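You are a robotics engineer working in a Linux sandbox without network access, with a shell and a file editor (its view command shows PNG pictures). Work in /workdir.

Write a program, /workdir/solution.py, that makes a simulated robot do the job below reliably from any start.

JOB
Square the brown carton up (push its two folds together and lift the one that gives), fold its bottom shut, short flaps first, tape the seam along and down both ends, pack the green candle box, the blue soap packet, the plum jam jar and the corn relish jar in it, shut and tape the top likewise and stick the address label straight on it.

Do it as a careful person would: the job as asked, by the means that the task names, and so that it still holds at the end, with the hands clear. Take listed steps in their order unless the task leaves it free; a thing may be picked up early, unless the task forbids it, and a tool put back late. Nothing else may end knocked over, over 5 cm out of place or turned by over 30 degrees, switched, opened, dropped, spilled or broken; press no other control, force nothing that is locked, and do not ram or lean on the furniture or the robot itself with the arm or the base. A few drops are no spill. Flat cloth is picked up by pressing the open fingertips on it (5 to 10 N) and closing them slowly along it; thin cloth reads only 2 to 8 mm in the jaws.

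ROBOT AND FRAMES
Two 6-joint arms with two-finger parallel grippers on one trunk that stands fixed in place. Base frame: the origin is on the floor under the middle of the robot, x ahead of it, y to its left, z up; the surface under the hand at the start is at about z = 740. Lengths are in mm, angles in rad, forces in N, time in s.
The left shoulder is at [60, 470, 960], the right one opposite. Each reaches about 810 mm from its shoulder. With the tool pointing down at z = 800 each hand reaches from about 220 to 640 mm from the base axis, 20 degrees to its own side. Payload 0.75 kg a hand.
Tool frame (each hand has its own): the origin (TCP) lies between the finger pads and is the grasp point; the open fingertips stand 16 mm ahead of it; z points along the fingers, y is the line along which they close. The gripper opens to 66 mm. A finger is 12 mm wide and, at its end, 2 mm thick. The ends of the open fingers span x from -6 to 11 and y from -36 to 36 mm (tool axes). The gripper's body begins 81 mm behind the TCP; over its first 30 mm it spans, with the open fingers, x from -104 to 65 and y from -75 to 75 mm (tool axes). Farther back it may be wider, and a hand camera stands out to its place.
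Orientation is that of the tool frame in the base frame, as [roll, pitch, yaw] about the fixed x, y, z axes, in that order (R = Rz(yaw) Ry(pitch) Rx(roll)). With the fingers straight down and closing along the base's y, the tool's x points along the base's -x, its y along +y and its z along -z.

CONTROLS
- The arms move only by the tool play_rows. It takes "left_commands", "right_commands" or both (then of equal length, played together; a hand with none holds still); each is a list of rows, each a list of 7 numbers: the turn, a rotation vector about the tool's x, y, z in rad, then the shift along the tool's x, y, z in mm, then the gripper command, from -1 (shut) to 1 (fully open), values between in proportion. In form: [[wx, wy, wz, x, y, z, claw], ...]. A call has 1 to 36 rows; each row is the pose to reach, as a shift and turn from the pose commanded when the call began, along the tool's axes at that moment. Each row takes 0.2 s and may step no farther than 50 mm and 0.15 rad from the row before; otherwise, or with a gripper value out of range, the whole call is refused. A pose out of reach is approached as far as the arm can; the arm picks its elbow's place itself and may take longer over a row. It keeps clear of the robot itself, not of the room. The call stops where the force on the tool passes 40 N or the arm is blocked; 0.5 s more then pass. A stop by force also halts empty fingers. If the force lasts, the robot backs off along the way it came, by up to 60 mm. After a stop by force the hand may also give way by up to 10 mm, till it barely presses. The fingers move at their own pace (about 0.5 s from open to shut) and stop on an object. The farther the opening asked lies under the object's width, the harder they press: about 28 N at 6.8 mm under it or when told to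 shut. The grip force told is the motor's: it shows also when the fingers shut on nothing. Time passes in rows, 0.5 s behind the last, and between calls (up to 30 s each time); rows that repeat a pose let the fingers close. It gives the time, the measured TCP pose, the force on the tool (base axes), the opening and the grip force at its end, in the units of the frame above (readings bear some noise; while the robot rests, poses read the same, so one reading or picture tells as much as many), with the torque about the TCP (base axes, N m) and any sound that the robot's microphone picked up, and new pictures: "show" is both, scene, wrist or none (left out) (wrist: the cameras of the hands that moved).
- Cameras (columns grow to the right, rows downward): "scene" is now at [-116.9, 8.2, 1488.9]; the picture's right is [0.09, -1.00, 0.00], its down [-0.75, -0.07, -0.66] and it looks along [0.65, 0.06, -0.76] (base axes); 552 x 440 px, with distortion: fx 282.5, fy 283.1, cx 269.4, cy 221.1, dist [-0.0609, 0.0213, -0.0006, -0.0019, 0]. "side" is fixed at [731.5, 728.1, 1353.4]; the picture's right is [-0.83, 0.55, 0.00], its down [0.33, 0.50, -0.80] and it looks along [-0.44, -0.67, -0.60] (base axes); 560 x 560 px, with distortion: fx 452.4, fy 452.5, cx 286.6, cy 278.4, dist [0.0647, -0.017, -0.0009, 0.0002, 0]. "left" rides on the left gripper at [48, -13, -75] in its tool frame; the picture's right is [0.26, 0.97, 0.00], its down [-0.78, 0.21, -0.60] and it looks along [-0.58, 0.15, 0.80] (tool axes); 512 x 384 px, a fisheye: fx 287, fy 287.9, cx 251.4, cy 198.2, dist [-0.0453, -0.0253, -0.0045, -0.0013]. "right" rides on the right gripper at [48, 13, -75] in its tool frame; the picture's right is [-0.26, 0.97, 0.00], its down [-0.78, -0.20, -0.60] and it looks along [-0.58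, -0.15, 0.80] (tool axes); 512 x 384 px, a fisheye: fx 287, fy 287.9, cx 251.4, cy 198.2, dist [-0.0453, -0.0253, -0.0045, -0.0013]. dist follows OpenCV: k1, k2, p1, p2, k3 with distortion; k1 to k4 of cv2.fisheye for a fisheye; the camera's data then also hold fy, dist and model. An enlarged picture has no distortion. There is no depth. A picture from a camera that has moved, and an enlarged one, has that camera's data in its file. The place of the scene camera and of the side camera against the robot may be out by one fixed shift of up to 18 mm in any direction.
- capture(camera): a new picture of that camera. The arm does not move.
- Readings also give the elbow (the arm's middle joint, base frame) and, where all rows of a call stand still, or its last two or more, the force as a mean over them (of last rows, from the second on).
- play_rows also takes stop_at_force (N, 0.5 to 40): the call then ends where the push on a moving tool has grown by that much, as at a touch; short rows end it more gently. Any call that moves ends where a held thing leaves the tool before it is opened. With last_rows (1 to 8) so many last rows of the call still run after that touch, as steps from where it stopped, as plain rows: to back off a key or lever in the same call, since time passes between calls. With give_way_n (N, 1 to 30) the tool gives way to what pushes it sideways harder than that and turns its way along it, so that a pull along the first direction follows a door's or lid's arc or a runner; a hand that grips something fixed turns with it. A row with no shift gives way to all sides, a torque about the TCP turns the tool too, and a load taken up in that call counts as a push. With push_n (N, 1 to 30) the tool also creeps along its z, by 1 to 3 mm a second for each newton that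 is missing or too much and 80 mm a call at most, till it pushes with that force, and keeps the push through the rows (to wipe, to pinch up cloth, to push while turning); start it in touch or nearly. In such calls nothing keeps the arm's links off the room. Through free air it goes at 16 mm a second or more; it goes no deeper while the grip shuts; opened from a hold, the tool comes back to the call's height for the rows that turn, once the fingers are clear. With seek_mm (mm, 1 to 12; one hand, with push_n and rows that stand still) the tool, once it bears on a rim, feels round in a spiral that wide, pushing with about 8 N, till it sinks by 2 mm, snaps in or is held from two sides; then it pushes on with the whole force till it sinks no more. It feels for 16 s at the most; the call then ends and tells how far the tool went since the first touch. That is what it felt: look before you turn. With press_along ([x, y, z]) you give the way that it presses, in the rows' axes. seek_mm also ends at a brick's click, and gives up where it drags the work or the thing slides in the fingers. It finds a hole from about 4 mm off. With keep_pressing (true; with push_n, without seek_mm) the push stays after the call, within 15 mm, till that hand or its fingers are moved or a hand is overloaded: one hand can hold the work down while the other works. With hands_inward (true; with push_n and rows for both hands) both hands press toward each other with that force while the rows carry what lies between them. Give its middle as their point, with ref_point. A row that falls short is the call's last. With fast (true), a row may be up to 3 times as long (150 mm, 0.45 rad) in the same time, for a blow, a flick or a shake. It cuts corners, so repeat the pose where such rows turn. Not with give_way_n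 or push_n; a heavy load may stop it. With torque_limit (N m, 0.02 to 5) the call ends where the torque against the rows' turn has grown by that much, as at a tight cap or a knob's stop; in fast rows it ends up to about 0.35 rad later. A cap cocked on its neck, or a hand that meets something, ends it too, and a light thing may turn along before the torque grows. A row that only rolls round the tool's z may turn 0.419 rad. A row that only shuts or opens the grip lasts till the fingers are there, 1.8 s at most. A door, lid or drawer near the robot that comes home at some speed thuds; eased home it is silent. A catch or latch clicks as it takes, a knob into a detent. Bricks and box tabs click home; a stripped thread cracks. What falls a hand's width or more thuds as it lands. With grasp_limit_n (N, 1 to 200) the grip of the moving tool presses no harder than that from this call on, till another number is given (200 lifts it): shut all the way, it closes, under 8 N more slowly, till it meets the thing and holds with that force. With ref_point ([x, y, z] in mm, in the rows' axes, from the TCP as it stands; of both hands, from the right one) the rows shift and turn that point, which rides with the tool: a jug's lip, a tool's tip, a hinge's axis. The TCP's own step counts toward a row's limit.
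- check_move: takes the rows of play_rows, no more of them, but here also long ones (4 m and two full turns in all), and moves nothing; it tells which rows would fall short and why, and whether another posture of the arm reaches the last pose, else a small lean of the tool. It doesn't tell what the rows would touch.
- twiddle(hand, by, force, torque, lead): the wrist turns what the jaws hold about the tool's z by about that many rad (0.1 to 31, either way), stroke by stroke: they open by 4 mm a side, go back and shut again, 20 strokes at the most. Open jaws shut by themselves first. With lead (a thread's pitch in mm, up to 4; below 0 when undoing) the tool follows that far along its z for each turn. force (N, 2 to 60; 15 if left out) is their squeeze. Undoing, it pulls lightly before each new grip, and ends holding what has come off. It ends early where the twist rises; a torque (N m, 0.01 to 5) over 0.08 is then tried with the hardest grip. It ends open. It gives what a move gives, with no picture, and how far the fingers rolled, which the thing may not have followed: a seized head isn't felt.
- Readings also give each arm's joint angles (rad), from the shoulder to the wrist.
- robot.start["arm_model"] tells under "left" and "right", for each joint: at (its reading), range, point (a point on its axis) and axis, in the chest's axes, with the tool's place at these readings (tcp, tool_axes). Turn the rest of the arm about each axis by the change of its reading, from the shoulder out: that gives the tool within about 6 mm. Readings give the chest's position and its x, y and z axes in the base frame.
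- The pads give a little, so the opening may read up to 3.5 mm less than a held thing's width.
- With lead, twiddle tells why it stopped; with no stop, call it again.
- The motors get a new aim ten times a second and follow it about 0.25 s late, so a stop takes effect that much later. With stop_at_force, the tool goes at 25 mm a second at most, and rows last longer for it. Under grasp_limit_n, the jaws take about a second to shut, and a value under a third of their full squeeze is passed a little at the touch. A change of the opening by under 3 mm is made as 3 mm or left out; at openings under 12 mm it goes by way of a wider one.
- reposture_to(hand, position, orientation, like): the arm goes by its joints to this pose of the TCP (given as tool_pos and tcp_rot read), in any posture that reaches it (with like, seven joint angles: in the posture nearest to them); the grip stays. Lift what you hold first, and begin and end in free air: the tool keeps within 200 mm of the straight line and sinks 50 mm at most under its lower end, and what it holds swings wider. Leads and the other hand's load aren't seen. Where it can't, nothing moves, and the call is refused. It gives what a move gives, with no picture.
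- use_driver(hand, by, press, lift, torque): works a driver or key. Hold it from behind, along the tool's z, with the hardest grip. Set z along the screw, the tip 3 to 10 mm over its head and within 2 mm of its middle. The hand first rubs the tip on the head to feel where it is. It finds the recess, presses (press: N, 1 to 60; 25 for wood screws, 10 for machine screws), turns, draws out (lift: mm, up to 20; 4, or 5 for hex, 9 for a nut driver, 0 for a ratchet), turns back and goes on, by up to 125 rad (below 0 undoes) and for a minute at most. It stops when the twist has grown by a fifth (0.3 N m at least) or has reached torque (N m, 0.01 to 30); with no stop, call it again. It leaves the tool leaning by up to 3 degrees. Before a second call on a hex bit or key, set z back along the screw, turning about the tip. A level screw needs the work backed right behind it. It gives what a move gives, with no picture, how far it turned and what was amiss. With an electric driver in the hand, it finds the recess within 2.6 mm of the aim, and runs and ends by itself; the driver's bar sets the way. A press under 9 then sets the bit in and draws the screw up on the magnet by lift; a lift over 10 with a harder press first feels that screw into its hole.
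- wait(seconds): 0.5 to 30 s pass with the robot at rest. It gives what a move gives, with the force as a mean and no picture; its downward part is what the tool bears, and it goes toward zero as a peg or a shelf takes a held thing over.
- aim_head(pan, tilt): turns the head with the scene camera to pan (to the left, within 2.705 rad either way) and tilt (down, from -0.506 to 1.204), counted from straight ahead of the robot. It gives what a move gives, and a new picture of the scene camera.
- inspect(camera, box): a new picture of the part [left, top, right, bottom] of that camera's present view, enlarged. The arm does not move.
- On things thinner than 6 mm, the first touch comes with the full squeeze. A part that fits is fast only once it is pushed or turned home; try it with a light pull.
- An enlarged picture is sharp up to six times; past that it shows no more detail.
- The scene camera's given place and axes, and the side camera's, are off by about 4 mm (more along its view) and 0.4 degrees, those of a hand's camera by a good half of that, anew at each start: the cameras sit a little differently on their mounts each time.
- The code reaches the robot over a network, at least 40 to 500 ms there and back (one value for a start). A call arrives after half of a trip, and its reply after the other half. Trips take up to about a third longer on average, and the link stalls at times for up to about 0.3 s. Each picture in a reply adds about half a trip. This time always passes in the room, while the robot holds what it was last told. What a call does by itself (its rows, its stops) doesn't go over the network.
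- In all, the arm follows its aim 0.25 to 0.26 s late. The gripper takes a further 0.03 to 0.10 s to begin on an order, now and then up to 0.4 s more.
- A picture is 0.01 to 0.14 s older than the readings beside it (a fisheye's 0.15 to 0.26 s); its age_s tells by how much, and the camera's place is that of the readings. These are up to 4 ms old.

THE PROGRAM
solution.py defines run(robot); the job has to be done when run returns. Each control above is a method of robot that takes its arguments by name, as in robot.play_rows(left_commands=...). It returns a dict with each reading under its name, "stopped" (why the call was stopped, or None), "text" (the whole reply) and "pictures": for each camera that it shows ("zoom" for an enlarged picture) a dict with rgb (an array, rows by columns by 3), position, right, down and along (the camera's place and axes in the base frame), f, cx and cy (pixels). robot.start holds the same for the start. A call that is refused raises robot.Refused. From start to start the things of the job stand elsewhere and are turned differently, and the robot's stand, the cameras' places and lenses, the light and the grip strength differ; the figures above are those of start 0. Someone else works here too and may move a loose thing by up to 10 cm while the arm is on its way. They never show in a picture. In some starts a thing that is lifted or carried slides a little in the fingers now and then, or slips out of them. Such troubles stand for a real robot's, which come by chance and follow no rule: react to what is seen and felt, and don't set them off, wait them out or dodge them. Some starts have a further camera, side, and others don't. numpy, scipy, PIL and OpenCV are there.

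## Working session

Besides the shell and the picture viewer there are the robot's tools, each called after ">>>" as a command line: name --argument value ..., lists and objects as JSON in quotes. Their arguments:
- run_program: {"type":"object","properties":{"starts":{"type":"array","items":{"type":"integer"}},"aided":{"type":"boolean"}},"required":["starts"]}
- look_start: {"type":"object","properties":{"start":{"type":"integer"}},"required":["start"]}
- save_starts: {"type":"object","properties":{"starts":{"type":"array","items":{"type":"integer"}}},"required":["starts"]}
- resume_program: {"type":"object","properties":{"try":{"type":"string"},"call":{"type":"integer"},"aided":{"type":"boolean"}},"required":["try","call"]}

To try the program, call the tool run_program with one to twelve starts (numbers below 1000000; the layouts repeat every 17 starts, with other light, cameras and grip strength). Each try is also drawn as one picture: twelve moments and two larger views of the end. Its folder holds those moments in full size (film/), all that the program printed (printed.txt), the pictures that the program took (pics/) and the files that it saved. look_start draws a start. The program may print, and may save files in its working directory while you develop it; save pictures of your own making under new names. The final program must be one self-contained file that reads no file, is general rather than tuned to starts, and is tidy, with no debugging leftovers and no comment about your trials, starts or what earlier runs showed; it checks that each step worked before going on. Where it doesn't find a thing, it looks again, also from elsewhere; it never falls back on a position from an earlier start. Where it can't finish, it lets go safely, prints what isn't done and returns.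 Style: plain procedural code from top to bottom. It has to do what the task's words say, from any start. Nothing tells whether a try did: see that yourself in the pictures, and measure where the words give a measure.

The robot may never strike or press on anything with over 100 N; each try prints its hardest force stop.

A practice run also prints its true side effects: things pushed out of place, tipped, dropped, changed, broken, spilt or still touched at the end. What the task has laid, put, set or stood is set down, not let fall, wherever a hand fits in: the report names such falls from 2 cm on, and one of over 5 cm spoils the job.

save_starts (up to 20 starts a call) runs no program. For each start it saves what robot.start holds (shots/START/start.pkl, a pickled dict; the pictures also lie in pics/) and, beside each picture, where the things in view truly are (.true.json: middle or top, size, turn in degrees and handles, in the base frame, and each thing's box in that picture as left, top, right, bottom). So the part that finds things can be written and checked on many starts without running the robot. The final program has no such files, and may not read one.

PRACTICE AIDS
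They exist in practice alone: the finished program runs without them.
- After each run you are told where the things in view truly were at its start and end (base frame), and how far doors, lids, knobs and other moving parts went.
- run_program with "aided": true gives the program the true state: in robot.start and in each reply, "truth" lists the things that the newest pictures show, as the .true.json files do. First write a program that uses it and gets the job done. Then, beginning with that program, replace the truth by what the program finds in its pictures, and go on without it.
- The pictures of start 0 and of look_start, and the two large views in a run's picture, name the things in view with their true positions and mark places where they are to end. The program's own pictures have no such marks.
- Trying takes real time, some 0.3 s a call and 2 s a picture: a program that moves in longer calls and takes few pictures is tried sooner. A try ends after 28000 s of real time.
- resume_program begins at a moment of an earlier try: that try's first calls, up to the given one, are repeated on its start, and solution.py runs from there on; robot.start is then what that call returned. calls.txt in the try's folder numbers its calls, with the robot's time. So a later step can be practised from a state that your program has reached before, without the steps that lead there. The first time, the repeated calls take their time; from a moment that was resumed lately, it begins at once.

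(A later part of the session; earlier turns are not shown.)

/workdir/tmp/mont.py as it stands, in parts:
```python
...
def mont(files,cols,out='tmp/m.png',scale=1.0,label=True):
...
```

```bash
cd /workdir; sed -n 1,302p work1.py
```

```text
# ------------------------------------------------- squaring and standing up

STATION_YAW = 35.0


def left_fold(wall, share):
    """Where the left fold is; once the carton is half open, it comes that share of the way to the right one."""
    box = WORLD['box']
    come = share * SHORT * np.diff(np.interp([box['wall'], wall], [48, 88], [0, 1]))[0]
    return box['middle'] + ((LONG + SHORT * cosd(box['wall'])) / 2 - come) * box['u']


def left_fold_keys(walls, share, swing, tilt, offset):
    """The edge of the shut left fingertips is at the left fold, which stays on the table."""
    u, n = box_axes()
    keys = []
    for wall in walls:
        point = left_fold(wall, share) + u + offset * n + np.interp(wall, [40, 52, 88], [5, 8.5, 11]) * Z
        R = turn(u, -tilt) @ turn(Z, swing) @ leaning(-u, max(19, wall - 56))
        keys.append((point - R @ [11, 0, 16], R, 0))
    return keys


def right_fold_keys(walls, share, offset, flip):
    """The outer right fingertip sits in the groove of the right fold and leads it along its arc.

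    From square on, the inner fingertip presses on top and the outer one lies behind the wall.
    """
    u, n = box_axes()

    def key(wall, radius, inward, up, lean, opening, finger):
        along = inward - LONG - 1 - radius * cosd(wall)
        point = left_fold(wall, share) + along * u + offset * n + (4.5 + radius * sind(wall) + up) * Z
        return tips_at(point, axes(u * sind(lean) - Z * cosd(lean), flip * u), opening, finger * flip)

    keys = []
    for wall in walls:
        if wall <= 88:
            keys.append(key(wall, SHORT - np.interp(wall, [30, 80], [0, 6]), 0, 0,
                            np.interp(wall, [20, 60], [15, 12]), 54, -1))
        elif wall == 89:
            keys.append(key(88, SHORT, 45, -3, -6, 44, 1))
        elif wall == 91:
            keys.append(key(88, SHORT, 57, -3, 25, OPEN, 1))
        else:
            keys.append(key(wall, SHORT, 55 - 28 * np.tan(np.radians(wall - 90)), -3, 25, OPEN, 1))
    return keys


def fold_path(hand, walls, way):
    """From above the table beside the fold, then along its arc."""
    keys = (left_fold_keys if hand == 'left' else right_fold_keys)(np.maximum(walls, WORLD['box']['wall']), *way)
    out = 12 * SIDE[hand] * box_axes()[0]
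    return [shifted(keys[0], out + 50 * Z), shifted(keys[0], out + 8 * Z), *keys,
            shifted(keys[-1], out + 10 * Z), shifted(keys[-1], 2 * out + 45 * Z)]


def fold_ways():
    """How each hand is best turned to its fold, and how the two share the way."""
    def best(hand, ways, walls):
        return ways[choose(hand, [fold_path(hand, walls, way) for way in ways])[0]]

    walls = [2, 8, 30, 60, 88, 89, 91, 128]
    shares = (0.8, 0.4, 0) if WORLD['box']['wall'] < 8 else (0, 0.4, 0.8)  # one that has sunk back has come its way
    offset = best('right', [(0.4, offset, flip) for offset in (0, 20, -20, 35) for flip in (1, -1)], walls)[1]
    left = best('left', [(share, swing, tilt, across) for swing in (0, -20, 20) for tilt in (0, 20, 35)
                         for share in shares for across in (0, 35, -25) if abs(across - offset) < 50],
                [2, 30, 55, 70, 88])
    return {'left': left, 'right': best('right', [(left[0], offset, flip) for flip in (1, -1)], walls)}


def press_folds(force):
    for hand in HANDS:
        ARM[hand]['force'] = -force * SIDE[hand] * WORLD['box']['u']


def span():
    return np.linalg.norm(pose('left')[0] - pose('right')[0])


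def leave_folds():
    u = WORLD['box']['u']
    ease(*HANDS)
    play({h: [shifted(aim(h), 14 * SIDE[h] * u + up * Z) for up in (4, 50)] for h in HANDS}, step=12)
    look_at_carton()


def free_carton():
    """Two fingertips press the carton flat and slide it out from under the robot's stand and away from the feeder."""
    def options():
        keys = [tips_at(WORLD['box']['middle'] - a * u + 10 * Z, leaning(heading(yaw), 0, flip), 50)
                for a in (70, 110, 30) for yaw in (50, 90, 10) for flip in (-1, 1)]
        up = (45 + SHORT * sind(WORLD['box']['wall'])) * Z
        return [[shifted(k, up), shifted(k, 9 * Z), k, shifted(k, way), shifted(k, way + up)] for k in keys]

    for _ in range(4):
        u, n = box_axes()
        ahead = 205 - WORLD['box']['middle'][0] + (LONG + SHORT) / 2 * abs(u[0]) + (HIGH / 2 + FLAP) * abs(n[0])
        low = [shifted(key, -10 * Z) for key in fold_path('right', [2, 8, 30], fold_ways()['right'])]
        aside = 18 - room_along('right', low, 'feeder')
        if max(ahead, aside) < 10 and WORLD['box']['wall'] < 8:
            return
        way = (ahead > 0) * (ahead + 10) * X + (aside > 0) * (aside + 20) * u
        log('   option: drag', way)
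        keys = approach({'right': options}, look_at_carton)['right']
        move('right', keys[1], step=20)
        feel({'right': -Z}, 30)
        bear('right', 11)
        nudge('right', way, step=7)
        note('dragged')
        ease('right')
        move('right', keys[-1])
        set_box(middle=WORLD['box']['middle'] + way)
        look_at_carton()


def lift_fold(ways, walls, height):
    """The left fingertips stand on the table; the right one pushes the carton against them and lifts.

    If the carton opens, this returns each hand's keys for the angles in walls, put right by what was felt.
    """
    keys = approach({h: lambda h=h: [fold_path(h, walls[h], ways[h])] for h in HANDS}, look_at_carton)
    u = WORLD['box']['u']
    play({h: k[1:2] for h, k in keys.items()}, step=20)
    if not feel({h: -Z for h in HANDS}, 39):
        raise Trouble('the hands do not feel the table')
    level = pose('right')[0][2] + height
    log('touch', *[(pose(h)[0] - keys[h][2][0])[2].round(1) for h in HANDS])
    if (pose('right')[0] - keys['right'][2][0])[2] > -1:
        WORLD['blocks']['feeder'][1][:] += 10
        raise Trouble('the right hand has met something above the table')
    for along in (0, 7, 7):
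        nudge('right', along * u + np.clip(level - pose('right')[0][2], -2, 2 if along else height) * Z, step=5)
    if not feel({'right': u}, 36):
        return None
    for force in (10, 20):
        press_folds(force)
        play({h: [aim(h)] for h in HANDS})
    note(f"squeezed at {pose('right')[0][2] - level + height:.1f}")
    keys = {h: [shifted(key, aim(h)[0] - k[2][0]) for key in k[2:]] for h, k in keys.items()}
    before = span()
    move('right', *keys['right'][1:3], step=8)
    press_folds(13)
    play({'left': [aim('left')], 'right': keys['right'][3:7]}, step=12)
    note(f'lifted {span() - before:.1f}'); peek()
    if -26 < span() - before < -6 and lag('left', Z) > -5 and (push('right', u) > 4 or DRY):
        return keys
    ease(*HANDS)
    play({'left': [aim('left')], 'right': keys['right'][5::-1]}, step=12)
    return None


def catch_fold(ways, walls, depth):
    """Take both folds of a carton that has sunk back half way, the right one from that far under its edge."""
    keys = approach({h: lambda h=h: [fold_path(h, walls[h], ways[h])] for h in HANDS}, look_at_carton)
    u = WORLD['box']['u']
    keys['right'] = [shifted(key, -np.interp(i, [1, 2, 9, 20], [depth + 8, depth, depth, 0]) * Z)
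                     for i, key in enumerate(keys['right'])]
    play({h: k[1:2] for h, k in keys.items()}, step=20)
    feel({'left': -Z}, 39)
    keys['left'] = [shifted(key, (pose('left')[0] - keys['left'][2][0] + 4) * Z) for key in keys['left']]
    play({h: k[2:3] for h, k in keys.items()}, step=6)
    press_folds(8)
    play({h: k[2:9] for h, k in keys.items()}, step=12)
    note('caught'); peek()
    return {h: k[2:] for h, k in keys.items()} if lag('left', -u) + lag('right', u) > -18 or DRY else None


def step_behind_wall(holding, behind):
    """The inner right fingertip holds the upper wall while the outer one steps over the edge."""
    ARM['right']['force'] = -8 * Z
    for _ in range(3):
        move('right', holding, step=8, bend=4)
        bear('right', 14); peek()
        jaws('right', OPEN); peek()
        move('right', *behind, step=8, bend=4)
        note('caged'); peek()
        if lag('right', -Z) < 22:
            return
    raise Trouble('the fingertip is not behind the wall')


def square_up():
    """Push the folds together and lift the right one; bend the walls past square to set them."""
    rise = [2, *range(8, 89, 4)]
    walls = {'left': rise, 'right': [*rise, 89, 91, *range(92, 129, 4), *range(124, 99, -4)]}
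    for height in (9, 10.5, 7.5, 12, 6, 9):
        ways = fold_ways()
        keys = (lift_fold if WORLD['box']['wall'] < 8 else catch_fold)(ways, walls, height)
        if keys:
            break
        leave_folds()
    else:
        raise Trouble('no fold gives')
    square, u = len(rise), WORLD['box']['u']
    for force, first, last in ((10, 7, 12), (6, 12, 17), (3, 17, square)):
        press_folds(force)
        play({h: k[first:last] for h, k in keys.items()}, step=14)
        note('arc')
    step_behind_wall(keys['right'][square], keys['right'][square + 1:square + 3])
    set_box(middle=left_fold(88, ways['left'][0]) - (LONG / 2 - 12 + SHORT / 2 * cosd(112)) * u, wall=112)
    ease('left')
    move('left', *keys['left'][-2:])
    park('left')
    bear('right', 13)
    for first in (square + 4, square + 8):
        move('right', *keys['right'][first:first + 4], step=12)
        bear('right', 12)
        note('bent'); peek()
    move('right', *keys['right'][square + 12:-2], step=12)
    look_at_carton(walls=(0, -20, 20, -45, -70))
    if WORLD['box']['wall'] < 80:
        raise Trouble('the carton did not open')


def upper_wall():
    """The middle of the lying carton's upper wall."""
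    box = WORLD['box']
    return (box['middle'] - SHORT / 2 * cosd(box['wall']) * box['u']
            + (SHORT * sind(box['wall']) + 1.5 * CARD) * Z)


def carrying_keys(slant, offset, delay, flip):
    """Pinch the upper bottom flap, then carry the carton, bottom up, to the station."""
    u, n = box_axes()
    start, goal = upper_wall(), WORLD['station']

    def key(wall, M, bent, opening):
        flap, normal = M @ [0, cosd(bent), sind(bent)], M @ [0, -sind(bent), cosd(bent)]
        point = wall + M @ [offset, HIGH / 2, 0] + (FLAP - 17) * flap
        return point, axes(M[:, 0] * sind(slant) - flap * cosd(slant), flip * normal), opening

    lying = np.c_[u, n, Z]
    pinch = key(start, lying, 22, OPEN)
    keys = [shifted(pinch, -55 * pinch[1][:, 2] - 20 * Z), shifted(pinch, -10 * Z), shifted(pinch, 0, 0)]
    for t, height in ((0, 125), (0.05, 175), (0.15, 190), (0.3, 200), (0.5, 200), (0.75, 190), (1, 170), (1, 132)):
        M = turn(Z, (STATION_YAW - yaw_of(u)) * t**delay) @ turn(u, 90 * t) @ lying
        middle = (start + (goal - start) * t) * [1, 1, 0] + (TABLE + height) * Z
        keys.append(key(middle + M @ [-20 * t, 0, SHORT / 2], M, np.interp(t, [0.5, 1], [22, 3]), 0))
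    return keys + [shifted(keys[-1], 0, OPEN), shifted(keys[-1], -55 * keys[-1][1][:, 2], OPEN)]


def stand_up():
    """The left hand keeps the carton open while the right one takes it and stands it up."""
    def holding(along):
        keys = [tips_at(upper_wall() + along * WORLD['box']['u'], slanting(azimuth, lean, flip), 0)
                for azimuth in (180, 210, 240) for lean in (25, 40) for flip in (1, -1)]
        return [[shifted(k, 45 * Z), shifted(k, -3 * Z), shifted(k, 60 * Z)] for k in keys]

    over_base = np.clip(100 + SHORT * cosd(WORLD['box']['wall']), 0, 55)  # pressed beyond its base, it may tip
    along = next((a for a in np.arange(over_base, 100, 15) if rate('left', holding(a))[0] > 20), 100)
    held = approach({'left': lambda: holding(along)}, look_at_carton, ('carton',))['left']
    ARM['left']['force'] = -5 * Z
    move('left', held[1], step=12)
    note('left holds')
    ease('right')
    nudge('right', 45 * Z - 15 * WORLD['box']['u'], step=12)
    look_at_carton(walls=(0, -25, -60))
    if WORLD['box']['wall'] > 125:
        nudge('left', SHORT * (sind(122) - sind(WORLD['box']['wall'])) * Z, step=6)
        look_at_carton(walls=(0, -25, -60))
    if WORLD['box']['wall'] < 75:
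        raise Trouble('the carton fell shut again')
    turned = max(0, yaw_of(WORLD['box']['u']) - 97)
    ways = [(slant - turned, offset, delay, flip) for slant in (35, 45, 25) for offset in (0, -35)
            for delay in (1, 0.5, 2) for flip in (1, -1)]
    keys = approach({'right': lambda: [carrying_keys(*way) for way in ways]}, look_at_carton)['right']
    move('right', keys[1], step=15)
    move('right', keys[2], keys[2], keys[2], step=5)
    note('pinched')
    if not 1 < gap('right') < 7:
        raise Trouble('the flap is not between the fingers')
    ease('left')
    move('left', held[2], step=20)
    park('left')
    WORLD['doubts'].append({'state': 'standing', 'middle': WORLD['station'], 'u': heading(STATION_YAW), 'wall': 82})
    move('right', *keys[3:-3], step=22)
    if gap('right') < 1:
        raise Trouble('the carton slipped out of the fingers')
    move('right', keys[-3], step=8); peek(); note('down')
    jaws('right', OPEN)
    move('right', keys[-1], step=15)
    set_box(**WORLD['doubts'][-1])
    look_at_carton(walls=(0, -15, 12))


def open_carton():
    if WORLD['box']['state'] == 'lying':
        WORLD['doubts'] = [{'state': 'lying', 'u': WORLD['box']['u'], 'wall': wall} for wall in (2.2, 25, 45, 85, 115)]
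        clear_goods()
        if WORLD['box']['wall'] < 50:
            free_carton()
            clear_goods()
        if WORLD['box']['wall'] < 84:
            square_up()
        stand_up()


# --------------------------------------------------------- folding the flaps
```

```bash
cd /workdir; sed -n 1,160p work2.py; sed -n 324,345p work2.py; grep -n "def check_gun" -A25 work*.py
```

```text
# ------------------------------------------------------------------- taping
# Gun axes: x runs from the handle to the nose, y toward the roll, z up while it lies.

SEAM = np.linspace(-108, 108, 16)
ROLLER = np.array([141, -50.5, 0])
GRIP = np.array([-55, -17, -4.0])
HANDLE_END = np.array([-125, -17, -2.0])
HELD = (turn(Y, 14) @ np.diag([1.0, -1, -1])).T  # the gun's axes in those of the tool
RAISINGS = [(toward, draw) for toward in (-119, -102) for draw in (0.7, 0.3)]
WAY_TO_NEAR_END = [(40, 170, 50, 85), (-120, 120, 50, 90), (-155, 20, 30, 90)]
GUN_BALLS = np.array([(141, -50, -14, 14), (141, -50, 14, 14), (110, -35, 0, 30), (32, 8, 0, 58),
                      (-35, -15, -5, 26), (-90, -17, 0, 16), (-140, -17, 0, 16)], float)
GUN_HULL = np.array([centre + radius * heading(yaw) + z * Z for yaw in range(0, 360, 15)
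                     for centre, radius, zs in ((ROLLER, 12, (-28, 26)), ([32, 8, 0], 54, (-24, 24))) for z in zs]
                    + [(-35, -35, -29), (-35, 10, -29)])


def gun_axes(yaw, dip, roll):
    return turn(Z, yaw) @ turn(Y, dip) @ turn(X, roll)


def gun_key(roller, G):
    """The key that brings the held gun's roller to a point and its axes to G."""
    offset, held = WORLD['hold']
    R = G @ held.T
    return roller - R @ offset, R, 0


def taping_key(a, b, c, dip, twist=0, swing=0):
    """The gun leans against the way the wrist gives; it also gives in the jaws like a spring, which twist winds up."""
    u = WORLD['box']['u']
    position, R, opening = gun_key(at(a, b, c), turn(u, 2) @ gun_axes(yaw_of(-u) + swing, dip, 90))
    return position, R @ turn(Z, twist), opening


def raising_keys(centre, yaw, toward, draw):
    """The gun is too heavy to lift lying flat, so it is turned upright with its nose on the table.

    Where it lies far out or points outward, the hand is canted to reach it.
    """
    lying = gun_axes(yaw, 0, 0)
    reach = np.linalg.norm((centre + lying @ GRIP - shoulder('left'))[:2])
    cant = np.clip(max((reach - 525) / 3.6, (yaw + 76) / 3), 0, 22)
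    keys = []
    for dip, roll, share, height in ((0, cant, 0, -cant / 3), (10, 1.5 * cant, 0, 0), (25, 10 + 1.3 * cant, 0, 0),
                                     (42, 28 + cant, 0.15, 0), (60, 42 + cant / 2, 0.4, 0), (74, 60, 0.7, 35),
                                     (80, 90, 1, 90)):
        G = gun_axes(yaw + share * (toward - yaw), dip, roll)
        nose = centre + lying @ (ROLLER + draw * (1 - cosd(dip)) * (GRIP - ROLLER))
        nose[2] = TABLE + height - ((GUN_HULL - ROLLER) @ G.T)[:, 2].min()
        keys.append(gun_key(nose, G))
    return keys + [shifted(keys[-1], 30 * Z), gun_key(nose + 110 * Z, gun_axes(-130, 82, 90))]


def grip(name, options, width, skip=('arm',)):
    """Shut the left jaws on a thing by the best of the lists of keys, whose second key is the grip."""
    for _ in range(4):
        keys = approach({'left': options}, lambda: look_from_hand(name), (*skip, name))['left']
        try:
            move('left', keys[1], step=15)
            if lag('left', -Z) < 8:
                jaws('left', 0)
            if aim('left')[2] == 0 and abs(gap('left') - width) < 7:
                WORLD['held'] = name, keys
                return keys
        except Trouble as trouble:
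            print(trouble)
        move('left', shifted(aim('left'), 0, OPEN), shifted(aim('left'), 0, OPEN), keys[0])
        park('left')
        look_at_goods()
    raise Trouble(f'the {name} cannot be gripped')


def leave_gun(place, yaw):
    set_thing('red tape gun', [*place[:2], yaw])
    let_go(54)
    nudge('left', 80 * Z)
    park('left')
    look_at_goods()


def slide_gun(place, yaw):
    def keys(cant, pitch, flip):
        pinch = GRIP - (25 * X if WORLD['fallen'].get('red tape gun') else 0)  # clear of the steel plate
        ends = [(*centre[:2], turned) for centre, turned in (WORLD['things']['red tape gun'], (place, yaw))]
        way = [(centre + G @ pinch, gun_axes(yaw_of(G @ X), 0, cant) @ leaning(X, pitch, flip), 0)
               for centre, G in (thing_frame('red tape gun', x) for x in np.linspace(*ends, 10))]
        return [shifted(way[0], 60 * Z, 54), shifted(way[0], 0, 54), *way]

    def options():
        return [keys(cant, pitch, flip) for cant in (0, 15, -15) for pitch in (0, 15, -15) for flip in (1, -1)]

    move('left', *grip('red tape gun', options, 22, ('carton', 'arm'))[3:], step=10, bend=4.5)
    leave_gun(place, yaw)


def hanging_keys(centre, G, flip):
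    """Pinched at the end of its handle, where it swivels in the jaws, the gun is drawn up till it hangs."""
    return [(centre + G @ (HANDLE_END + along * X) + up * Z, leaning(G @ X, lean, flip), 0)
            for along, up, lean in ((0, 0, 15), (10, 70, 25), (35, 135, 25), (75, 190, 25), (125, 230, 22),
                                    (175, 255, 12), (175, 305, 0))]


def turn_gun_over(place, yaw):
    """A gun that lies on its other side is hung up in the hand and laid down the other way."""
    def keys(flip, spin):
        centre, _, G = WORLD['blocks']['red tape gun']
        up, down = hanging_keys(centre, G, flip), hanging_keys(place, turn(Z, yaw), -flip)[::-1]
        spin += (yaw - yaw_of(G @ X) - spin) % 360 - 180
        over = [(blend(up[-1], down[0], t)[0], turn(Z, t * spin) @ up[-1][1], 0) for t in (0.25, 0.5, 0.75)]
        return [shifted(up[0], 60 * Z, 54), shifted(up[0], 0, 54), *up[1:], *over, *down]

    way = grip('red tape gun', lambda: [keys(flip, spin) for spin in (90, -90) for flip in (1, -1)], 22)
    for part in (way[2:8], way[8:12], way[12:14], way[14:]):  # the pauses let its swinging die down
        move('left', *part, step=12, bend=4.5)
    WORLD['lost'] = 'red tape gun'
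    leave_gun(place, yaw)


def straighten_gun():
    """A gun that has slipped out of the fingers is slid back to its place, and turned over within easy reach."""
    for _ in range(5):
        centre, yaw = WORLD['things']['red tape gun']
        home, home_yaw = WORLD.get('gun home', (centre, yaw))
        if WORLD['fallen'].get('red tape gun'):
            near = np.array([min(home[0], 480), np.clip(440, home[1], home[1] + 100), home[2]])
            slide_gun(near, home_yaw + 180 * round((yaw - home_yaw) / 180))
            turn_gun_over(near, home_yaw)
        elif abs(yaw - home_yaw) > 22 or np.linalg.norm(centre - home) > 42:
            slide_gun(home, home_yaw)
        else:
            return
    raise Trouble('the tape gun does not stay in its place')


def take_gun():
    """A gun that lies at the end of the arm's reach is later laid down a little nearer."""
    def options():
        taping = [taping_key(0, 150, 60, 85), taping_key(-160, 0, 0, 92), taping_key(150, 0, -35, 0)]
        return [[shifted(up[0], 60 * Z, 54), shifted(up[0], 0, 54), *up, *taping]
                for up in (raising_keys(*WORLD['things']['red tape gun'], *way) for way in RAISINGS)]

    straighten_gun()
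    WORLD['hold'] = HELD @ (ROLLER - GRIP), HELD
    keys = grip('red tape gun', options, 22, ('carton', 'arm'))
    ARM['left']['load'] = np.c_[(GUN_BALLS[:, :3] - GRIP) @ HELD.T, GUN_BALLS[:, 3]]
    del WORLD['blocks']['red tape gun']
    centre, yaw = WORLD['things']['red tape gun']
    out = (centre - shoulder('left')) * [1, 1, 0]
    WORLD.setdefault('gun home', (centre - unit(out) * np.clip(np.linalg.norm(out) - 550, 5, 22), yaw))
    move('left', *keys[3:9], step=15, bend=4.5)
    move('left', *keys[9:11], step=25, bend=4.5)
    note('gun up')


def pried():
    """The angle by which the gun's handle has levered the jaws open."""
    return np.interp(gap('left'), [22, 23, 24.6, 26.9, 30.1], [0, 5, 11, 18, 26])
def lowering_keys():
    """With its nose on the table, the gun swings back in the jaws to how it was taken."""
    offset, held = WORLD['hold']
    WORLD['hold'] = offset + (HELD - held) @ (ROLLER - GRIP), HELD
    options = [[aim('left'), *raising_keys(*WORLD['gun home'], *way)[::-1]] for way in RAISINGS]
    return options[choose('left', options, ('carton', 'arm', 'leaflet'), held=True)[0]]


def put_gun_back():
    centre, yaw = WORLD['things']['red tape gun'] = WORLD['gun home']
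    move('left', lowering_keys()[1], step=25, bend=4.5)
    settle('left')
    look_at_held_gun()
    keys = lowering_keys()
    move('left', *keys[1:3], step=25, bend=4.5)
    move('left', *keys[3:], step=12, bend=4.5)
    set_thing('red tape gun', [*centre[:2], yaw])
    let_go(54)
    nudge('left', 80 * Z)


def is_bare(picture, places):
work5.py:108:def check_gun():
work5.py-109-    look_at_goods()
work5.py-110-    straighten_gun()
work5.py-111-
work5.py-112-
work5.py-113-def turn_top_up():
work5.py-114-    if bottom_is_up():
work5.py-115-        set_box(state='standing', folds=[90, 92, 90, 92])
work5.py-116-        clear_goods()
work5.py-117-        if yaw_of(WORLD['box']['u']) > 39:
work5.py-118-            turn_to(STATION_YAW)
work5.py-119-        turn_over()
work5.py-120-        if bottom_is_up():
work5.py-121-            raise Trouble('the carton has not turned over')
work5.py-122-    set_box(state='upright', folds=[0, 0, 0, 0])
work5.py-123-    look_at_carton()
work5.py-124-
work5.py-125-
work5.py-126-JOB = {'finding the things': [(survey,), (calibrate,)],
work5.py-127-       'squaring the carton up': [(open_carton,)],
work5.py-128-       'shutting and taping the bottom': [(fold_bottom_short_flaps,), (turn_for_taping,), (seal,), (check_gun,)],
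work5.py-129-       'turning the carton over': [(turn_top_up,), (turn_for_taping,), (spread_flaps,)],
work5.py-130-       **{f'packing the {name}': [(pack, name)] for name in PLACES},
work5.py-131-       'shutting and taping the top': [(seal,)],
work5.py-132-       'sticking the label on': [(lay_label,), (let_label_go,), (press_label,)],
work5.py-133-       'putting the tape gun back': [(check_gun,)]}
```

View /workdir/runs/150_start302/film.png

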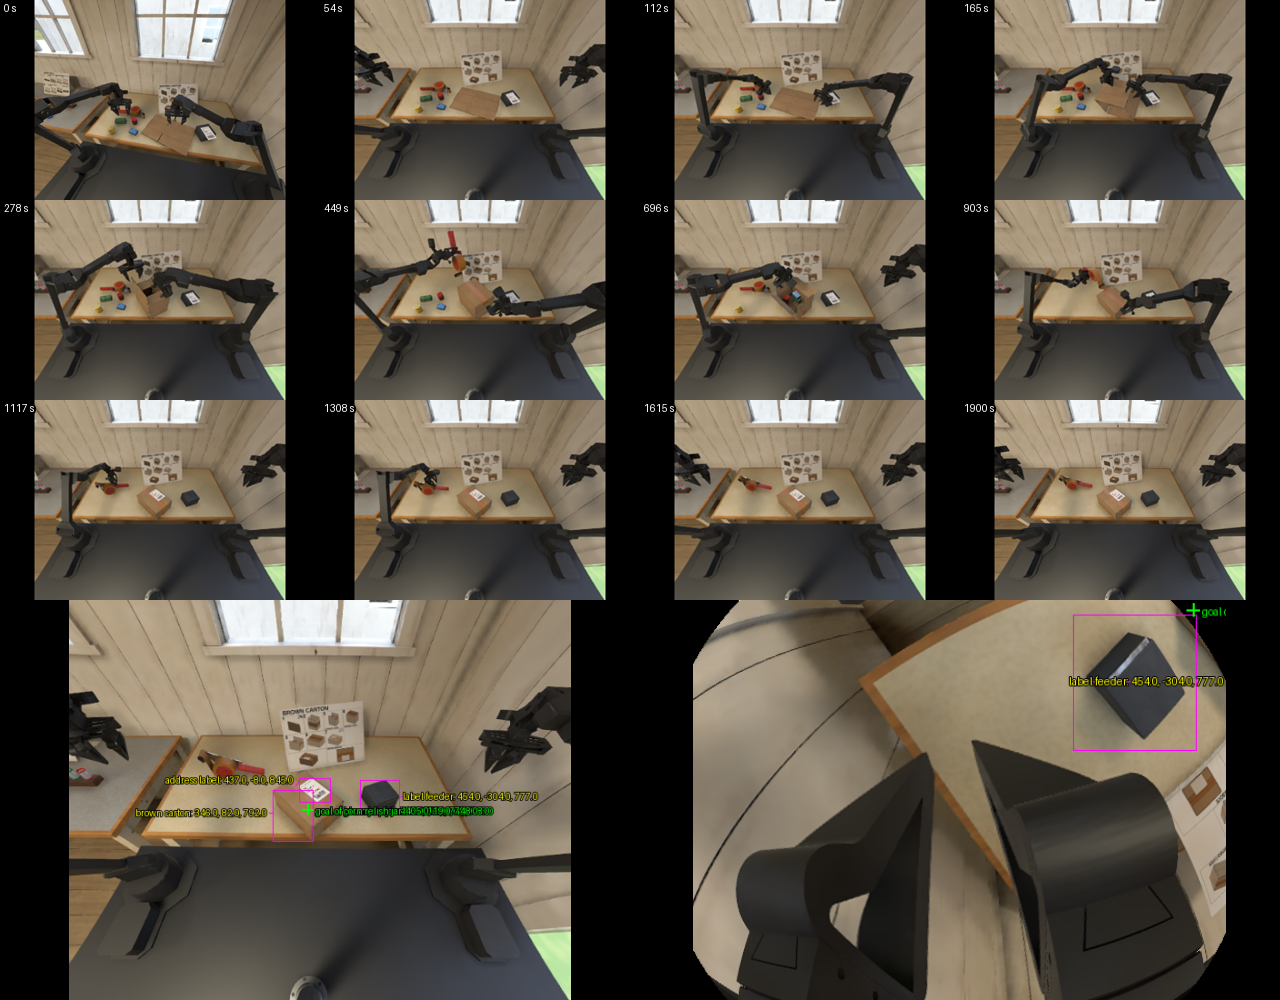

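```bash
cd /workdir; ls runs/150_start302/pics | grep png | tail -150 | head -70 | tr '\n' ' '; grep -n "left the tool\|passed its limit" runs/150_start302/calls.txt | head -5 | cut -c1-200; ls runs/150_start302; cat tmp/pic.py; cat tmp/lids.py | head -40
```

```text
235_zoom.png 254_zoom.png 257_zoom.png 264_zoom.png 266_zoom.png 271_zoom.png 289_zoom.png 299_left.png 302_zoom.png 303_zoom.png 304_zoom.png 309_zoom.png 324_zoom.png 325_zoom.png 328_zoom.png 335_zoom.png 340_zoom.png 347_zoom.png 352_left.png 360_zoom.png 375_left.png 382_zoom.png 396_left.png 402_zoom.png 416_left.png 424_zoom.png 439_zoom.png 449_zoom.png 459_zoom.png 468_zoom.png 472_left.png 487_zoom.png 490_zoom.png 498_zoom.png 501_zoom.png 506_zoom.png 525_zoom.png 528_zoom.png 535_zoom.png 537_zoom.png 544_zoom.png 560_zoom.png 571_zoom.png 572_zoom.png 575_left.png 578_zoom.png 581_zoom.png 594_zoom.png 595_zoom.png 598_zoom.png 608_zoom.png 627_zoom.png 628_zoom.png 631_left.png 633_zoom.png 636_left.png 638_zoom.png 641_left.png 648_zoom.png 651_left.png 653_zoom.png 656_left.png 665_zoom.png 668_left.png 670_zoom.png 673_left.png 681_zoom.png 684_left.png 686_zoom.png 689_left.png calls.txt
film
film.png
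pics
printed.txt
solution.py
"""pic.py RUN START COLS SCALE call... : montage of the zooms taken at those calls"""
import sys,glob; sys.path.insert(0,'/workdir/tmp'); from mont import mont
def files(run,start,calls):
    d=glob.glob(f'/workdir/runs/{int(run):03d}_start{start}')[0]; L=[l.split() for l in open(d+'/calls.txt')]
    cs=[int(l[0]) for l in L if l[3] in('inspect','capture','aim_head')]; fs=[f for f in sorted(glob.glob(d+'/pics/*.png')) if '/000_' not in f]
    m=dict(zip(cs[::-1],fs[::-1])); return [m[min(m,key=lambda k:abs(k-int(c)))] for c in calls]
if __name__=='__main__': mont(files(sys.argv[1],sys.argv[2],sys.argv[5:]),int(sys.argv[3]),'/workdir/tmp/m.png',float(sys.argv[4]))
import sys,glob,json,numpy as np; from PIL import Image
sys.path.insert(0,'/workdir'); import mk
M={}; exec(compile(mk.source('\nSTAGES=[]\n'),'sol','exec'),M); M['saw_thing']=lambda *a:None; W=M['WORLD']
def load(f):
    j=json.load(open(f[:-3]+'json')); j['rgb']=np.array(Image.open(f).convert('RGB')); cam=f.split('_')[-1][:-4]
    return M['develop']({'pictures':{cam:j}},cam)
def begin(d):
    M['CASTS'].clear(); W.update(blocks={},things={},fallen=set(),box={'state':'lying'}); zs=sorted(glob.glob(d+'/pics/*zoom.png')); load(zs[0])
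    ls=sorted(glob.glob(d+'/pics/*left.png')); load(ls[1])
    for f in zs[2:5]:
        p=load(f); place=M['on_plane'](p,p['size']/2,770)
        if place[1]>200: break
    for n in ('red tape gun','plum jam jar','corn relish jar'): M['find'](p,n,place,M['turns_of'](n,-90),400)
    return p
if __name__=='__main__':
  for d in sorted(glob.glob('runs/145_*')+glob.glob('runs/137_*')):
    p=begin(d); out=d[-3:]
    for n in ('plum jam jar','corn relish jar'):
        if n not in W['things']: continue
        c=W['things'][n][0]; v=M['unit']((p['position']-c)*[1,1,0])
        for P in (c+M['drum'](0,0,16,33,33), np.array([c+24*M['turn'](M['Z'],a)@v+[0,0,28] for a in range(-40,41,10)]), np.array([c+24*M['turn'](M['Z'],a)@v+[0,0,z] for a in range(-60,61,10) for z in (15,-20)])):
            px=M['project'](p,P)[None]; out+=' |'+' '.join(f'{np.median(M["sample"](p[k],px)):5.2f}' for k in ('red','yellow','light'))
        out+='   '
    print(out)
```

```bash
cd /workdir; cat look1.py
```

```text
# ------------------------------------------------------------------ looking

ERRORS = {'left': np.zeros(12), 'right': np.zeros(12), 'scene': np.zeros(6)}


def spin(degrees):
    return Rotation.from_rotvec(np.radians(degrees)).as_matrix()


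def moved(picture, pivot, change):
    """The picture with its camera shifted by change[:3] and turned about a pivot by change[3:]."""
    R = spin(change[3:])
    return {**picture, 'position': pivot + change[:3] + R @ (picture['position'] - pivot),
            'axes': R @ picture['axes']}


def influences(hand, q):
    """How a hand's camera shifts and turns for a degree of each joint, and for errors of its mount."""
    position, R = forward(hand, q)
    columns = [10 * np.r_[p - position, np.degrees(rotvec(M @ R.T))]
               for p, M in (forward(hand, q + d) for d in np.radians(np.eye(6) / 10))]
    return np.c_[np.array(columns).T, np.kron(np.eye(2), R)]


def glance(hand):
    LINK['reply'] = LINK['robot'].wait(seconds=0.5)
    reply = LINK['robot'].capture(camera=hand)
    return moved(develop(reply, hand), reading(hand)[0], influences(hand, joints(hand)) @ ERRORS[hand])


def zoom(point, half):
    """An enlarged picture from the head, half mm to either side of a point."""
    view = WORLD['view']
    size = view['size']
    reach = half * view['f'] / ((point - view['position']) @ view['axes'][:, 2]) * size / size[0]
    centre = np.clip(project(view, point), reach, size - 1 - reach)
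    reply = LINK['robot'].inspect(camera='scene', box=[int(v) for v in (*centre - reach, *centre + reach)])
    picture = develop(reply, 'zoom')
    return moved(picture, picture['position'], ERRORS['scene'])


def viewing_postures(hand, point, direction, spread, distance):
    """Postures from which a hand's camera looks at a point, about along a direction."""
    rng, found = np.random.default_rng(1), []
    mount, view = np.array([48, -13 * SIDE[hand], -75]), axes([-0.58, 0.15 * SIDE[hand], 0.8], Y)
    for _ in range(600):
        ray = unit(direction + [*rng.normal(0, spread, 2), 0])
        R = axes(ray, rng.normal(size=3)) @ view.T
        position = point - distance * ray - R @ mount
        found += [q for q in postures(hand, position, R)
                  if position[0] > 250 and joint_margin(q) > 0.3 and q[4] > 0.4 and abs(q[3]) < 1.7 and q[2] > 0.7]
    if not found:
        raise Trouble(f'the {hand} camera cannot be brought to see {point.round()}')
    room = clearance(hand, found, OPEN, ('arm',)).min(0)
    return np.array(found)[room >= min(50, np.median(room))]


def view_from_hand(hand, point, direction, distance):
    found = viewing_postures(hand, point, direction, 0.15, distance)
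    travel(hand, min(found, key=lambda q: np.abs(q - ARM[hand]['q']).sum()), OPEN)
    picture = glance(hand)
    park(hand)
    return picture


def views_of(point, half, hands_free):
    """Ever wider views from the head, then views from the nearer hand."""
    for wider in (1, 1.33, 1.75):
        yield zoom(point, wider * half)
    if hands_free:
        hand = 'left' if point[1] > 0 else 'right'
        for direction in (-Z, -Z - 0.5 * SIDE[hand] * Y):
            yield view_from_hand(hand, point, direction + (point - shoulder(hand)) * [1, 1, 0] / 1200, 340)


def most_unlike(found, count):
    picked = [found[0]]
    while len(picked) < count:
        picked.append(found[np.argmax(np.min([np.linalg.norm((found - q) / found.std(0), axis=1) for q in picked], 0))])
    return sorted(picked, key=lambda q: q[5])


def camera_error(picture, pivot, parts, guess, doubt):
    """How the camera would have to be moved to see the carton where it was thought to be."""
    return fit(picture, evidence(picture, like_flat_card(picture)),
               lambda x: list((np.array(parts) - pivot - x[:3]) @ spin(x[3:]) + pivot),
               guess, [40, 40, 40, 6, 6, 6], [reach for reach in (40, 30, 20, 12, 8, 5, 4, 4) if reach <= doubt])


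def solve_errors(views, parts):
    """Put what the cameras see down to the joints' offsets, the mounts and the carton's own place."""
    columns = {'left': slice(0, 12), 'right': slice(12, 24), 'scene': slice(24, 30)}
    spread = np.array([0.7, 0.2, 0.2, 2, 2, 2, 2, 2, 2, 0.3, 0.3, 0.3] * 2 + [8, 8, 8, 0.3, 0.3, 0.3, 50, 50, 5])
    errors = np.zeros(33)
    for doubt in (40, 20, 8):
        normal, right, good = np.diag(spread**-2), np.zeros(33), []
        for camera, picture, pivot, influence in views:
            slopes = np.zeros((6, 33))
            slopes[:, columns[camera]] = influence
            slopes[:, 30:] = -np.c_[np.eye(6)[:, :2], np.r_[np.radians(np.cross(Z, pivot - WORLD['box']['middle'])), Z]]
            error, certainty, match = camera_error(picture, pivot, parts, slopes @ errors, doubt)
            if doubt == 8: log('   view', camera, error, error - slopes @ errors, round(match, 2))
            if match > 0.6:
                certainty = np.linalg.inv(np.linalg.inv(certainty) + np.diag([0.5, 0.5, 0.5, 0.15, 0.15, 0.15])**2)
                normal += slopes.T @ certainty @ slopes
                right += slopes.T @ certainty @ error
                good.append(camera)
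        errors = np.linalg.solve(normal, right)
    if min(good.count(hand) for hand in HANDS) < 3:
        raise Trouble('the cameras do not agree on the carton')
    return {camera: errors[part] for camera, part in columns.items()}


def calibrate():
    """Each hand's camera and the head look at the flat carton, so that all three agree on places."""
    middle, views = WORLD['box']['middle'], []
    for hand in HANDS:
        for q in most_unlike(viewing_postures(hand, middle, -Z, 0.4, 330), 5):
            travel(hand, q, OPEN)
            views.append((hand, glance(hand), reading(hand)[0], influences(hand, joints(hand))))
        park(hand)
    picture = look_at_carton()
    if np.linalg.norm(WORLD['box']['middle'] - middle) > 8:
        raise Trouble('the carton was moved')
    views.append(('scene', picture, picture['position'], np.eye(6)))
    ERRORS.update(solve_errors(views, carton_parts('lying', carton_guess())))
    for hand in HANDS:
        offset = ARM[hand]['offset'] = np.radians(ERRORS[hand][:6])
        q = ARM[hand]['q'] + offset
        ARM[hand].update(q=q, target=ARM[hand]['target'] + offset, aim=(*forward(hand, q), OPEN))
    look_at_carton()
    look_at_goods()
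    look_at('address label')
    look_for(['leaflet'], WORLD['things']['leaflet'][0], 340)


def carton_guess(yaw=0, wall=0):
    box = WORLD['box']
    return np.r_[box['middle'], yaw_of(box['u']) + yaw, box['wall'] + wall, box['folds'],
                 [90 * (box['state'] == 'upright')] * 4]


def find_carton(picture, yaws, walls, reach):
    state, flat = WORLD['box']['state'], WORLD['box']['wall'] < 5 and walls == (0,)
    upper, lower = {'lying': (1, 1), 'standing': (10, 4), 'upright': (12, 0.1)}[state]
    spread = [30, 30, 0.1 if state == 'lying' else 1, 10, 0.1 if flat else 2 if state == 'upright' else 10,
              *[upper] * 4, *[lower] * 4]
    signs = evidence(picture, like_flat_card(picture) if flat else like_card(picture))
    found = [locate(picture, signs, lambda x: carton_parts(state, x), [carton_guess(yaw, wall) for yaw in yaws],
                    spread, reach) for wall in walls]
    return max(found, key=lambda f: f[2])


def look_at_carton(yaws=(0, -12, 12), walls=(0,), reach=130, hands_free=False):
    for picture in views_of(WORLD['blocks']['carton'][0], 290, hands_free):
        x, match, _ = find_carton(picture, yaws, walls, reach)
        saw_carton(x, match)
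        if match > 0.5:
            set_box(middle=x[:2], u=heading(x[3]), wall=x[4])
            return picture
        yaws, walls, reach = range(-48, 49, 12), (0, -20, 20), reach + 60
    raise Trouble('the carton is not to be seen')


def likeliest(picture, changes, yaws=(0,)):
    """Of some changes that may have come over the carton, the first, unless a picture speaks for another."""
    before, marks = WORLD['box'], []
    for change in changes:
        WORLD['box'] = {**before, **change}
        marks.append(find_carton(picture, yaws, (0,), 30 * len(yaws))[2])
    WORLD['box'] = before
    log('   marks', np.round(marks))
    marks[0] += 0.08 * abs(marks[0])
    return changes[int(np.argmax(marks))]


def set_thing(name, x):
    centre, R = thing_frame(name, x)
    WORLD['things'][name] = centre, x[2]
    if name == 'address label':
        WORLD['blocks']['feeder'] = block(centre + R @ [0, 14, -37], [120, 142, 78], R)
    elif name == 'leaflet':
        WORLD['blocks'][name] = block(centre + R @ turn(Y, -54) @ [0, 0, -30], [336, 426, 66], R @ turn(Y, -54))
    else:
        WORLD['blocks'][name] = block(centre, GOODS.get(name, (307, 125, 58)), R)


def is_round(name):
    return 'jar' in name and not WORLD['fallen'].get(name)


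def find(picture, name, place, yaws, reach):
    """Look for a thing round a place in a picture, note it if it is there, and say how well it matches."""
    likeness = LOOKS[name][2](picture)
    signs = 2 * likeness - 1 if name == 'address label' else evidence(picture, likeness)
    if WORLD['fallen'].get(name):  # the gun's steel plate or a jar's label is then on top
        signs *= 1 - cv2.dilate(((picture['yellow'] < 0.17) & (likeness < 0.5)).astype(np.uint8), np.ones((5, 5)))
    if 'jar' in name:
        centre, yaw = WORLD['things']['red tape gun']
        signs = np.minimum(signs, 1 - silhouette(picture, thing_parts('red tape gun', [*centre[:2], yaw])))
    if name in GOODS and WORLD['box']['state'] != 'lying':
        signs = np.maximum(signs, silhouette(picture, carton_parts(WORLD['box']['state'], carton_guess())) - 1)
    x, match, _ = locate(picture, signs, lambda x: thing_parts(name, x), [(*place[:2], yaw) for yaw in yaws],
                         [30, 30, 0.1 if is_round(name) else 15], reach)
    saw_thing(name, x, match)
    if name == 'address label':
        match -= 0.3  # the bare feeder has white on it too
    if match > 0.3:
        set_thing(name, x)
    return match


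def turns_of(name, yaw):
    if name == 'red tape gun':
        return range(-266, 90, 16)
    return [0] if is_round(name) else yaw + np.arange(-80, 81, 16) / (1 if name in GOODS else 1.6)


def look_for(names, place, half, yaw=0):
    for number, picture in enumerate(views_of(place, half, True)):
        names = [name for name in names if find(picture, name, place, turns_of(
            name, WORLD['things'].get(name, (place, yaw))[1]), (1.2 + 0.45 * number) * half) <= 0.3]
        if not names:
            return
    WORLD['lost'] = names[0] if names[0] in WORLD['things'] else None
    raise Trouble(f'the {names[0]} is not to be seen')


def look_at(name):
    look_for([name], WORLD['things'][name][0], 260 if name == 'red tape gun' else 180)


def look_how_it_lies(name):
    """Find a thing that may have fallen over; from above, the hand's camera tells where its top is."""
    def match(picture, fallen, place, reach):
        WORLD['fallen'][name] = fallen
        return find(picture, name, place, turns_of(name, 0), reach)

    def top_seen(picture, swing=0):
        centre, yaw = WORLD['things'][name]
        top = centre + FALLS[name][2] @ thing_frame(name, [*centre[:2], yaw + swing])[1].T
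        return sample(FALLS[name][3](picture), project(picture, top)[None]).mean()

    last = WORLD['things'][name][0]
    for view in views_of(last, 300, True):
        fallen = match(view, True, last, 400) > match(view, False, last, 400)
        if match(view, fallen, last, 400) < 0.38:
            continue
        place = WORLD['things'][name][0]
        above = view_from_hand('left', place, (place - shoulder('left')) * [1, 1, 0] / 2500 - Z, 260)
        if match(above, False, place, 90) > 0.3 and top_seen(above) > 0.6:
            return
        if match(above, True, place, 90) > 0.3:
            log('   ends', top_seen(above), top_seen(above, 180))
            centre, yaw = WORLD['things'][name]
            set_thing(name, [*centre[:2], yaw + 180 * (name in GOODS and top_seen(above, 180) > top_seen(above))])
            return
    raise Trouble(f'the {name} is not to be seen')


def look_at_goods():
    if WORLD['lost'] in FALLS:
        look_how_it_lies(WORLD['lost'])
    WORLD['lost'] = None
    names = [name for name in ('red tape gun', *GOODS) if name in WORLD['blocks']]
    places = np.array([WORLD['things'][name][0] for name in names])
    if names:
        look_for(names, (places.min(0) + places.max(0)) / 2, 300)


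def look_from_hand(name):
    """Where the left hand's camera does not see a thing close by, the head looks for it."""
    centre, yaw = WORLD['things'][name]
    match = find(glance('left'), name, centre, [yaw], 30)
    if match < (0.3 if np.linalg.norm(WORLD['things'][name][0] - centre) < 12 else 0.6):
        set_thing(name, [*centre[:2], yaw])
        if WORLD.pop('confirmed', None) != name:
            park('left')
            look_at_goods()
            WORLD['confirmed'] = np.linalg.norm(WORLD['things'][name][0] - centre) < 8 and name


def choose_station():
    WORLD['station'] = np.array([np.clip(WORLD['box']['middle'][0] - 55, 365, 392), 5, TABLE])


def survey():
    """Find everything on the table."""
    WORLD.update(blocks={}, things={}, lost=None)
    CASTS.clear()
    park(*HANDS)
    view = develop(LINK['robot'].aim_head(pan=0.0, tilt=0.9), 'scene')
    WORLD['view'] = {key: view[key] for key in ('position', 'axes', 'f', 'middle', 'size')}
    set_box(state='lying', middle=on_plane(view, view['middle'] + [0, 20], TABLE), u=Y, wall=2.2, folds=[0, 0, 0, 0])
    look_at_carton(range(-30, 31, 15), reach=250, hands_free=True)
    look_at_carton()
    middle = WORLD['box']['middle']
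    look_for(['red tape gun', *GOODS], middle + [60, 390, 0], 340, -90)
    look_for(['address label'], middle + [100, -300, 75], 260, -90)
    look_for(['leaflet'], middle + [360, 0, 130], 420)
    choose_station()
```

```bash
cd /workdir; python3 - <<'E'
import sys; sys.path.insert(0,'tmp'); from mont import mont
d='runs/150_start302/pics/'
mont([d+x+'.png' for x in ('560_zoom','571_zoom','572_zoom','575_left','578_zoom','628_zoom','631_left','636_left','641_left')],3,'tmp/m.png',0.9)
E
sed -n 555,582p runs/150_start302/calls.txt | cut -c1-150; grep -n "FALLS" -A8 sight.py model.py lib2.py core.py | head -50; grep -n "def thing_frame" -A22 *.py | grep -v "^f\|^sol" | head -50
```

```text
555 1032.5 s play_rows
556 1032.5 s inspect
557 1033.5 s play_rows
558 1034.3 s play_rows
559 1035.1 s play_rows
560 1036.7 s play_rows
561 1037.8 s play_rows
562 1040.4 s play_rows
563 1041.4 s play_rows
564 1042.6 s play_rows
565 1044.7 s play_rows
566 1045.4 s play_rows
567 1046.6 s play_rows
568 1049.2 s play_rows
569 1050.0 s play_rows
570 1051.0 s play_rows
571 1052.2 s play_rows
572 1053.2 s play_rows
573 1060.4 s play_rows
574 1060.5 s inspect
575 1060.7 s inspect
576 1063.8 s play_rows
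577 1064.8 s wait
578 1064.9 s capture
579 1067.8 s play_rows
580 1067.9 s inspect
581 1073.1 s play_rows
582 1074.2 s wait
sight.py:252:FALLS = {
sight.py-253-    'red tape gun': (turn(X, 180), 27, drum(32, -8, 18, 24, 24), LOOKS['red tape gun'][2]),
sight.py-254-    'plum jam jar': (turn(Y, 90), 25, LID, lambda p: ramp(p['red'], 0.7, 0.9) * (p['yellow'] > -0.04)),
sight.py-255-    'corn relish jar': (turn(Y, 90), 25, LID, lambda p: ramp(abs(p['yellow'] - 0.57), 0.22, 0.16) * (p['red'] < 0.28)),
sight.py-256-}
sight.py-257-
sight.py-258-
sight.py-259-def thing_frame(name, x):
sight.py-260-    """x: the middle's place on the table and the yaw."""
sight.py:261:    fall, height = FALLS[name][:2] if WORLD['fallen'].get(name) else (np.eye(3), LOOKS[name][1])
sight.py-262-    return np.array([x[0], x[1], TABLE + height]), about_z(np.radians(x[2])) @ fall
sight.py-263-
sight.py-264-
sight.py-265-def thing_parts(name, x):
sight.py-266-    centre, R = thing_frame(name, x)
sight.py-267-    return [part @ R.T + centre for part in LOOKS[name][0]]
--
--
sight.py:259:def thing_frame(name, x):
sight.py-260-    """x: the middle's place on the table and the yaw."""
sight.py-261-    fall, height = FALLS[name][:2] if WORLD['fallen'].get(name) else (np.eye(3), LOOKS[name][1])
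sight.py-262-    return np.array([x[0], x[1], TABLE + height]), about_z(np.radians(x[2])) @ fall
sight.py-263-
sight.py-264-
sight.py-265-def thing_parts(name, x):
sight.py-266-    centre, R = thing_frame(name, x)
sight.py-267-    return [part @ R.T + centre for part in LOOKS[name][0]]
--
```

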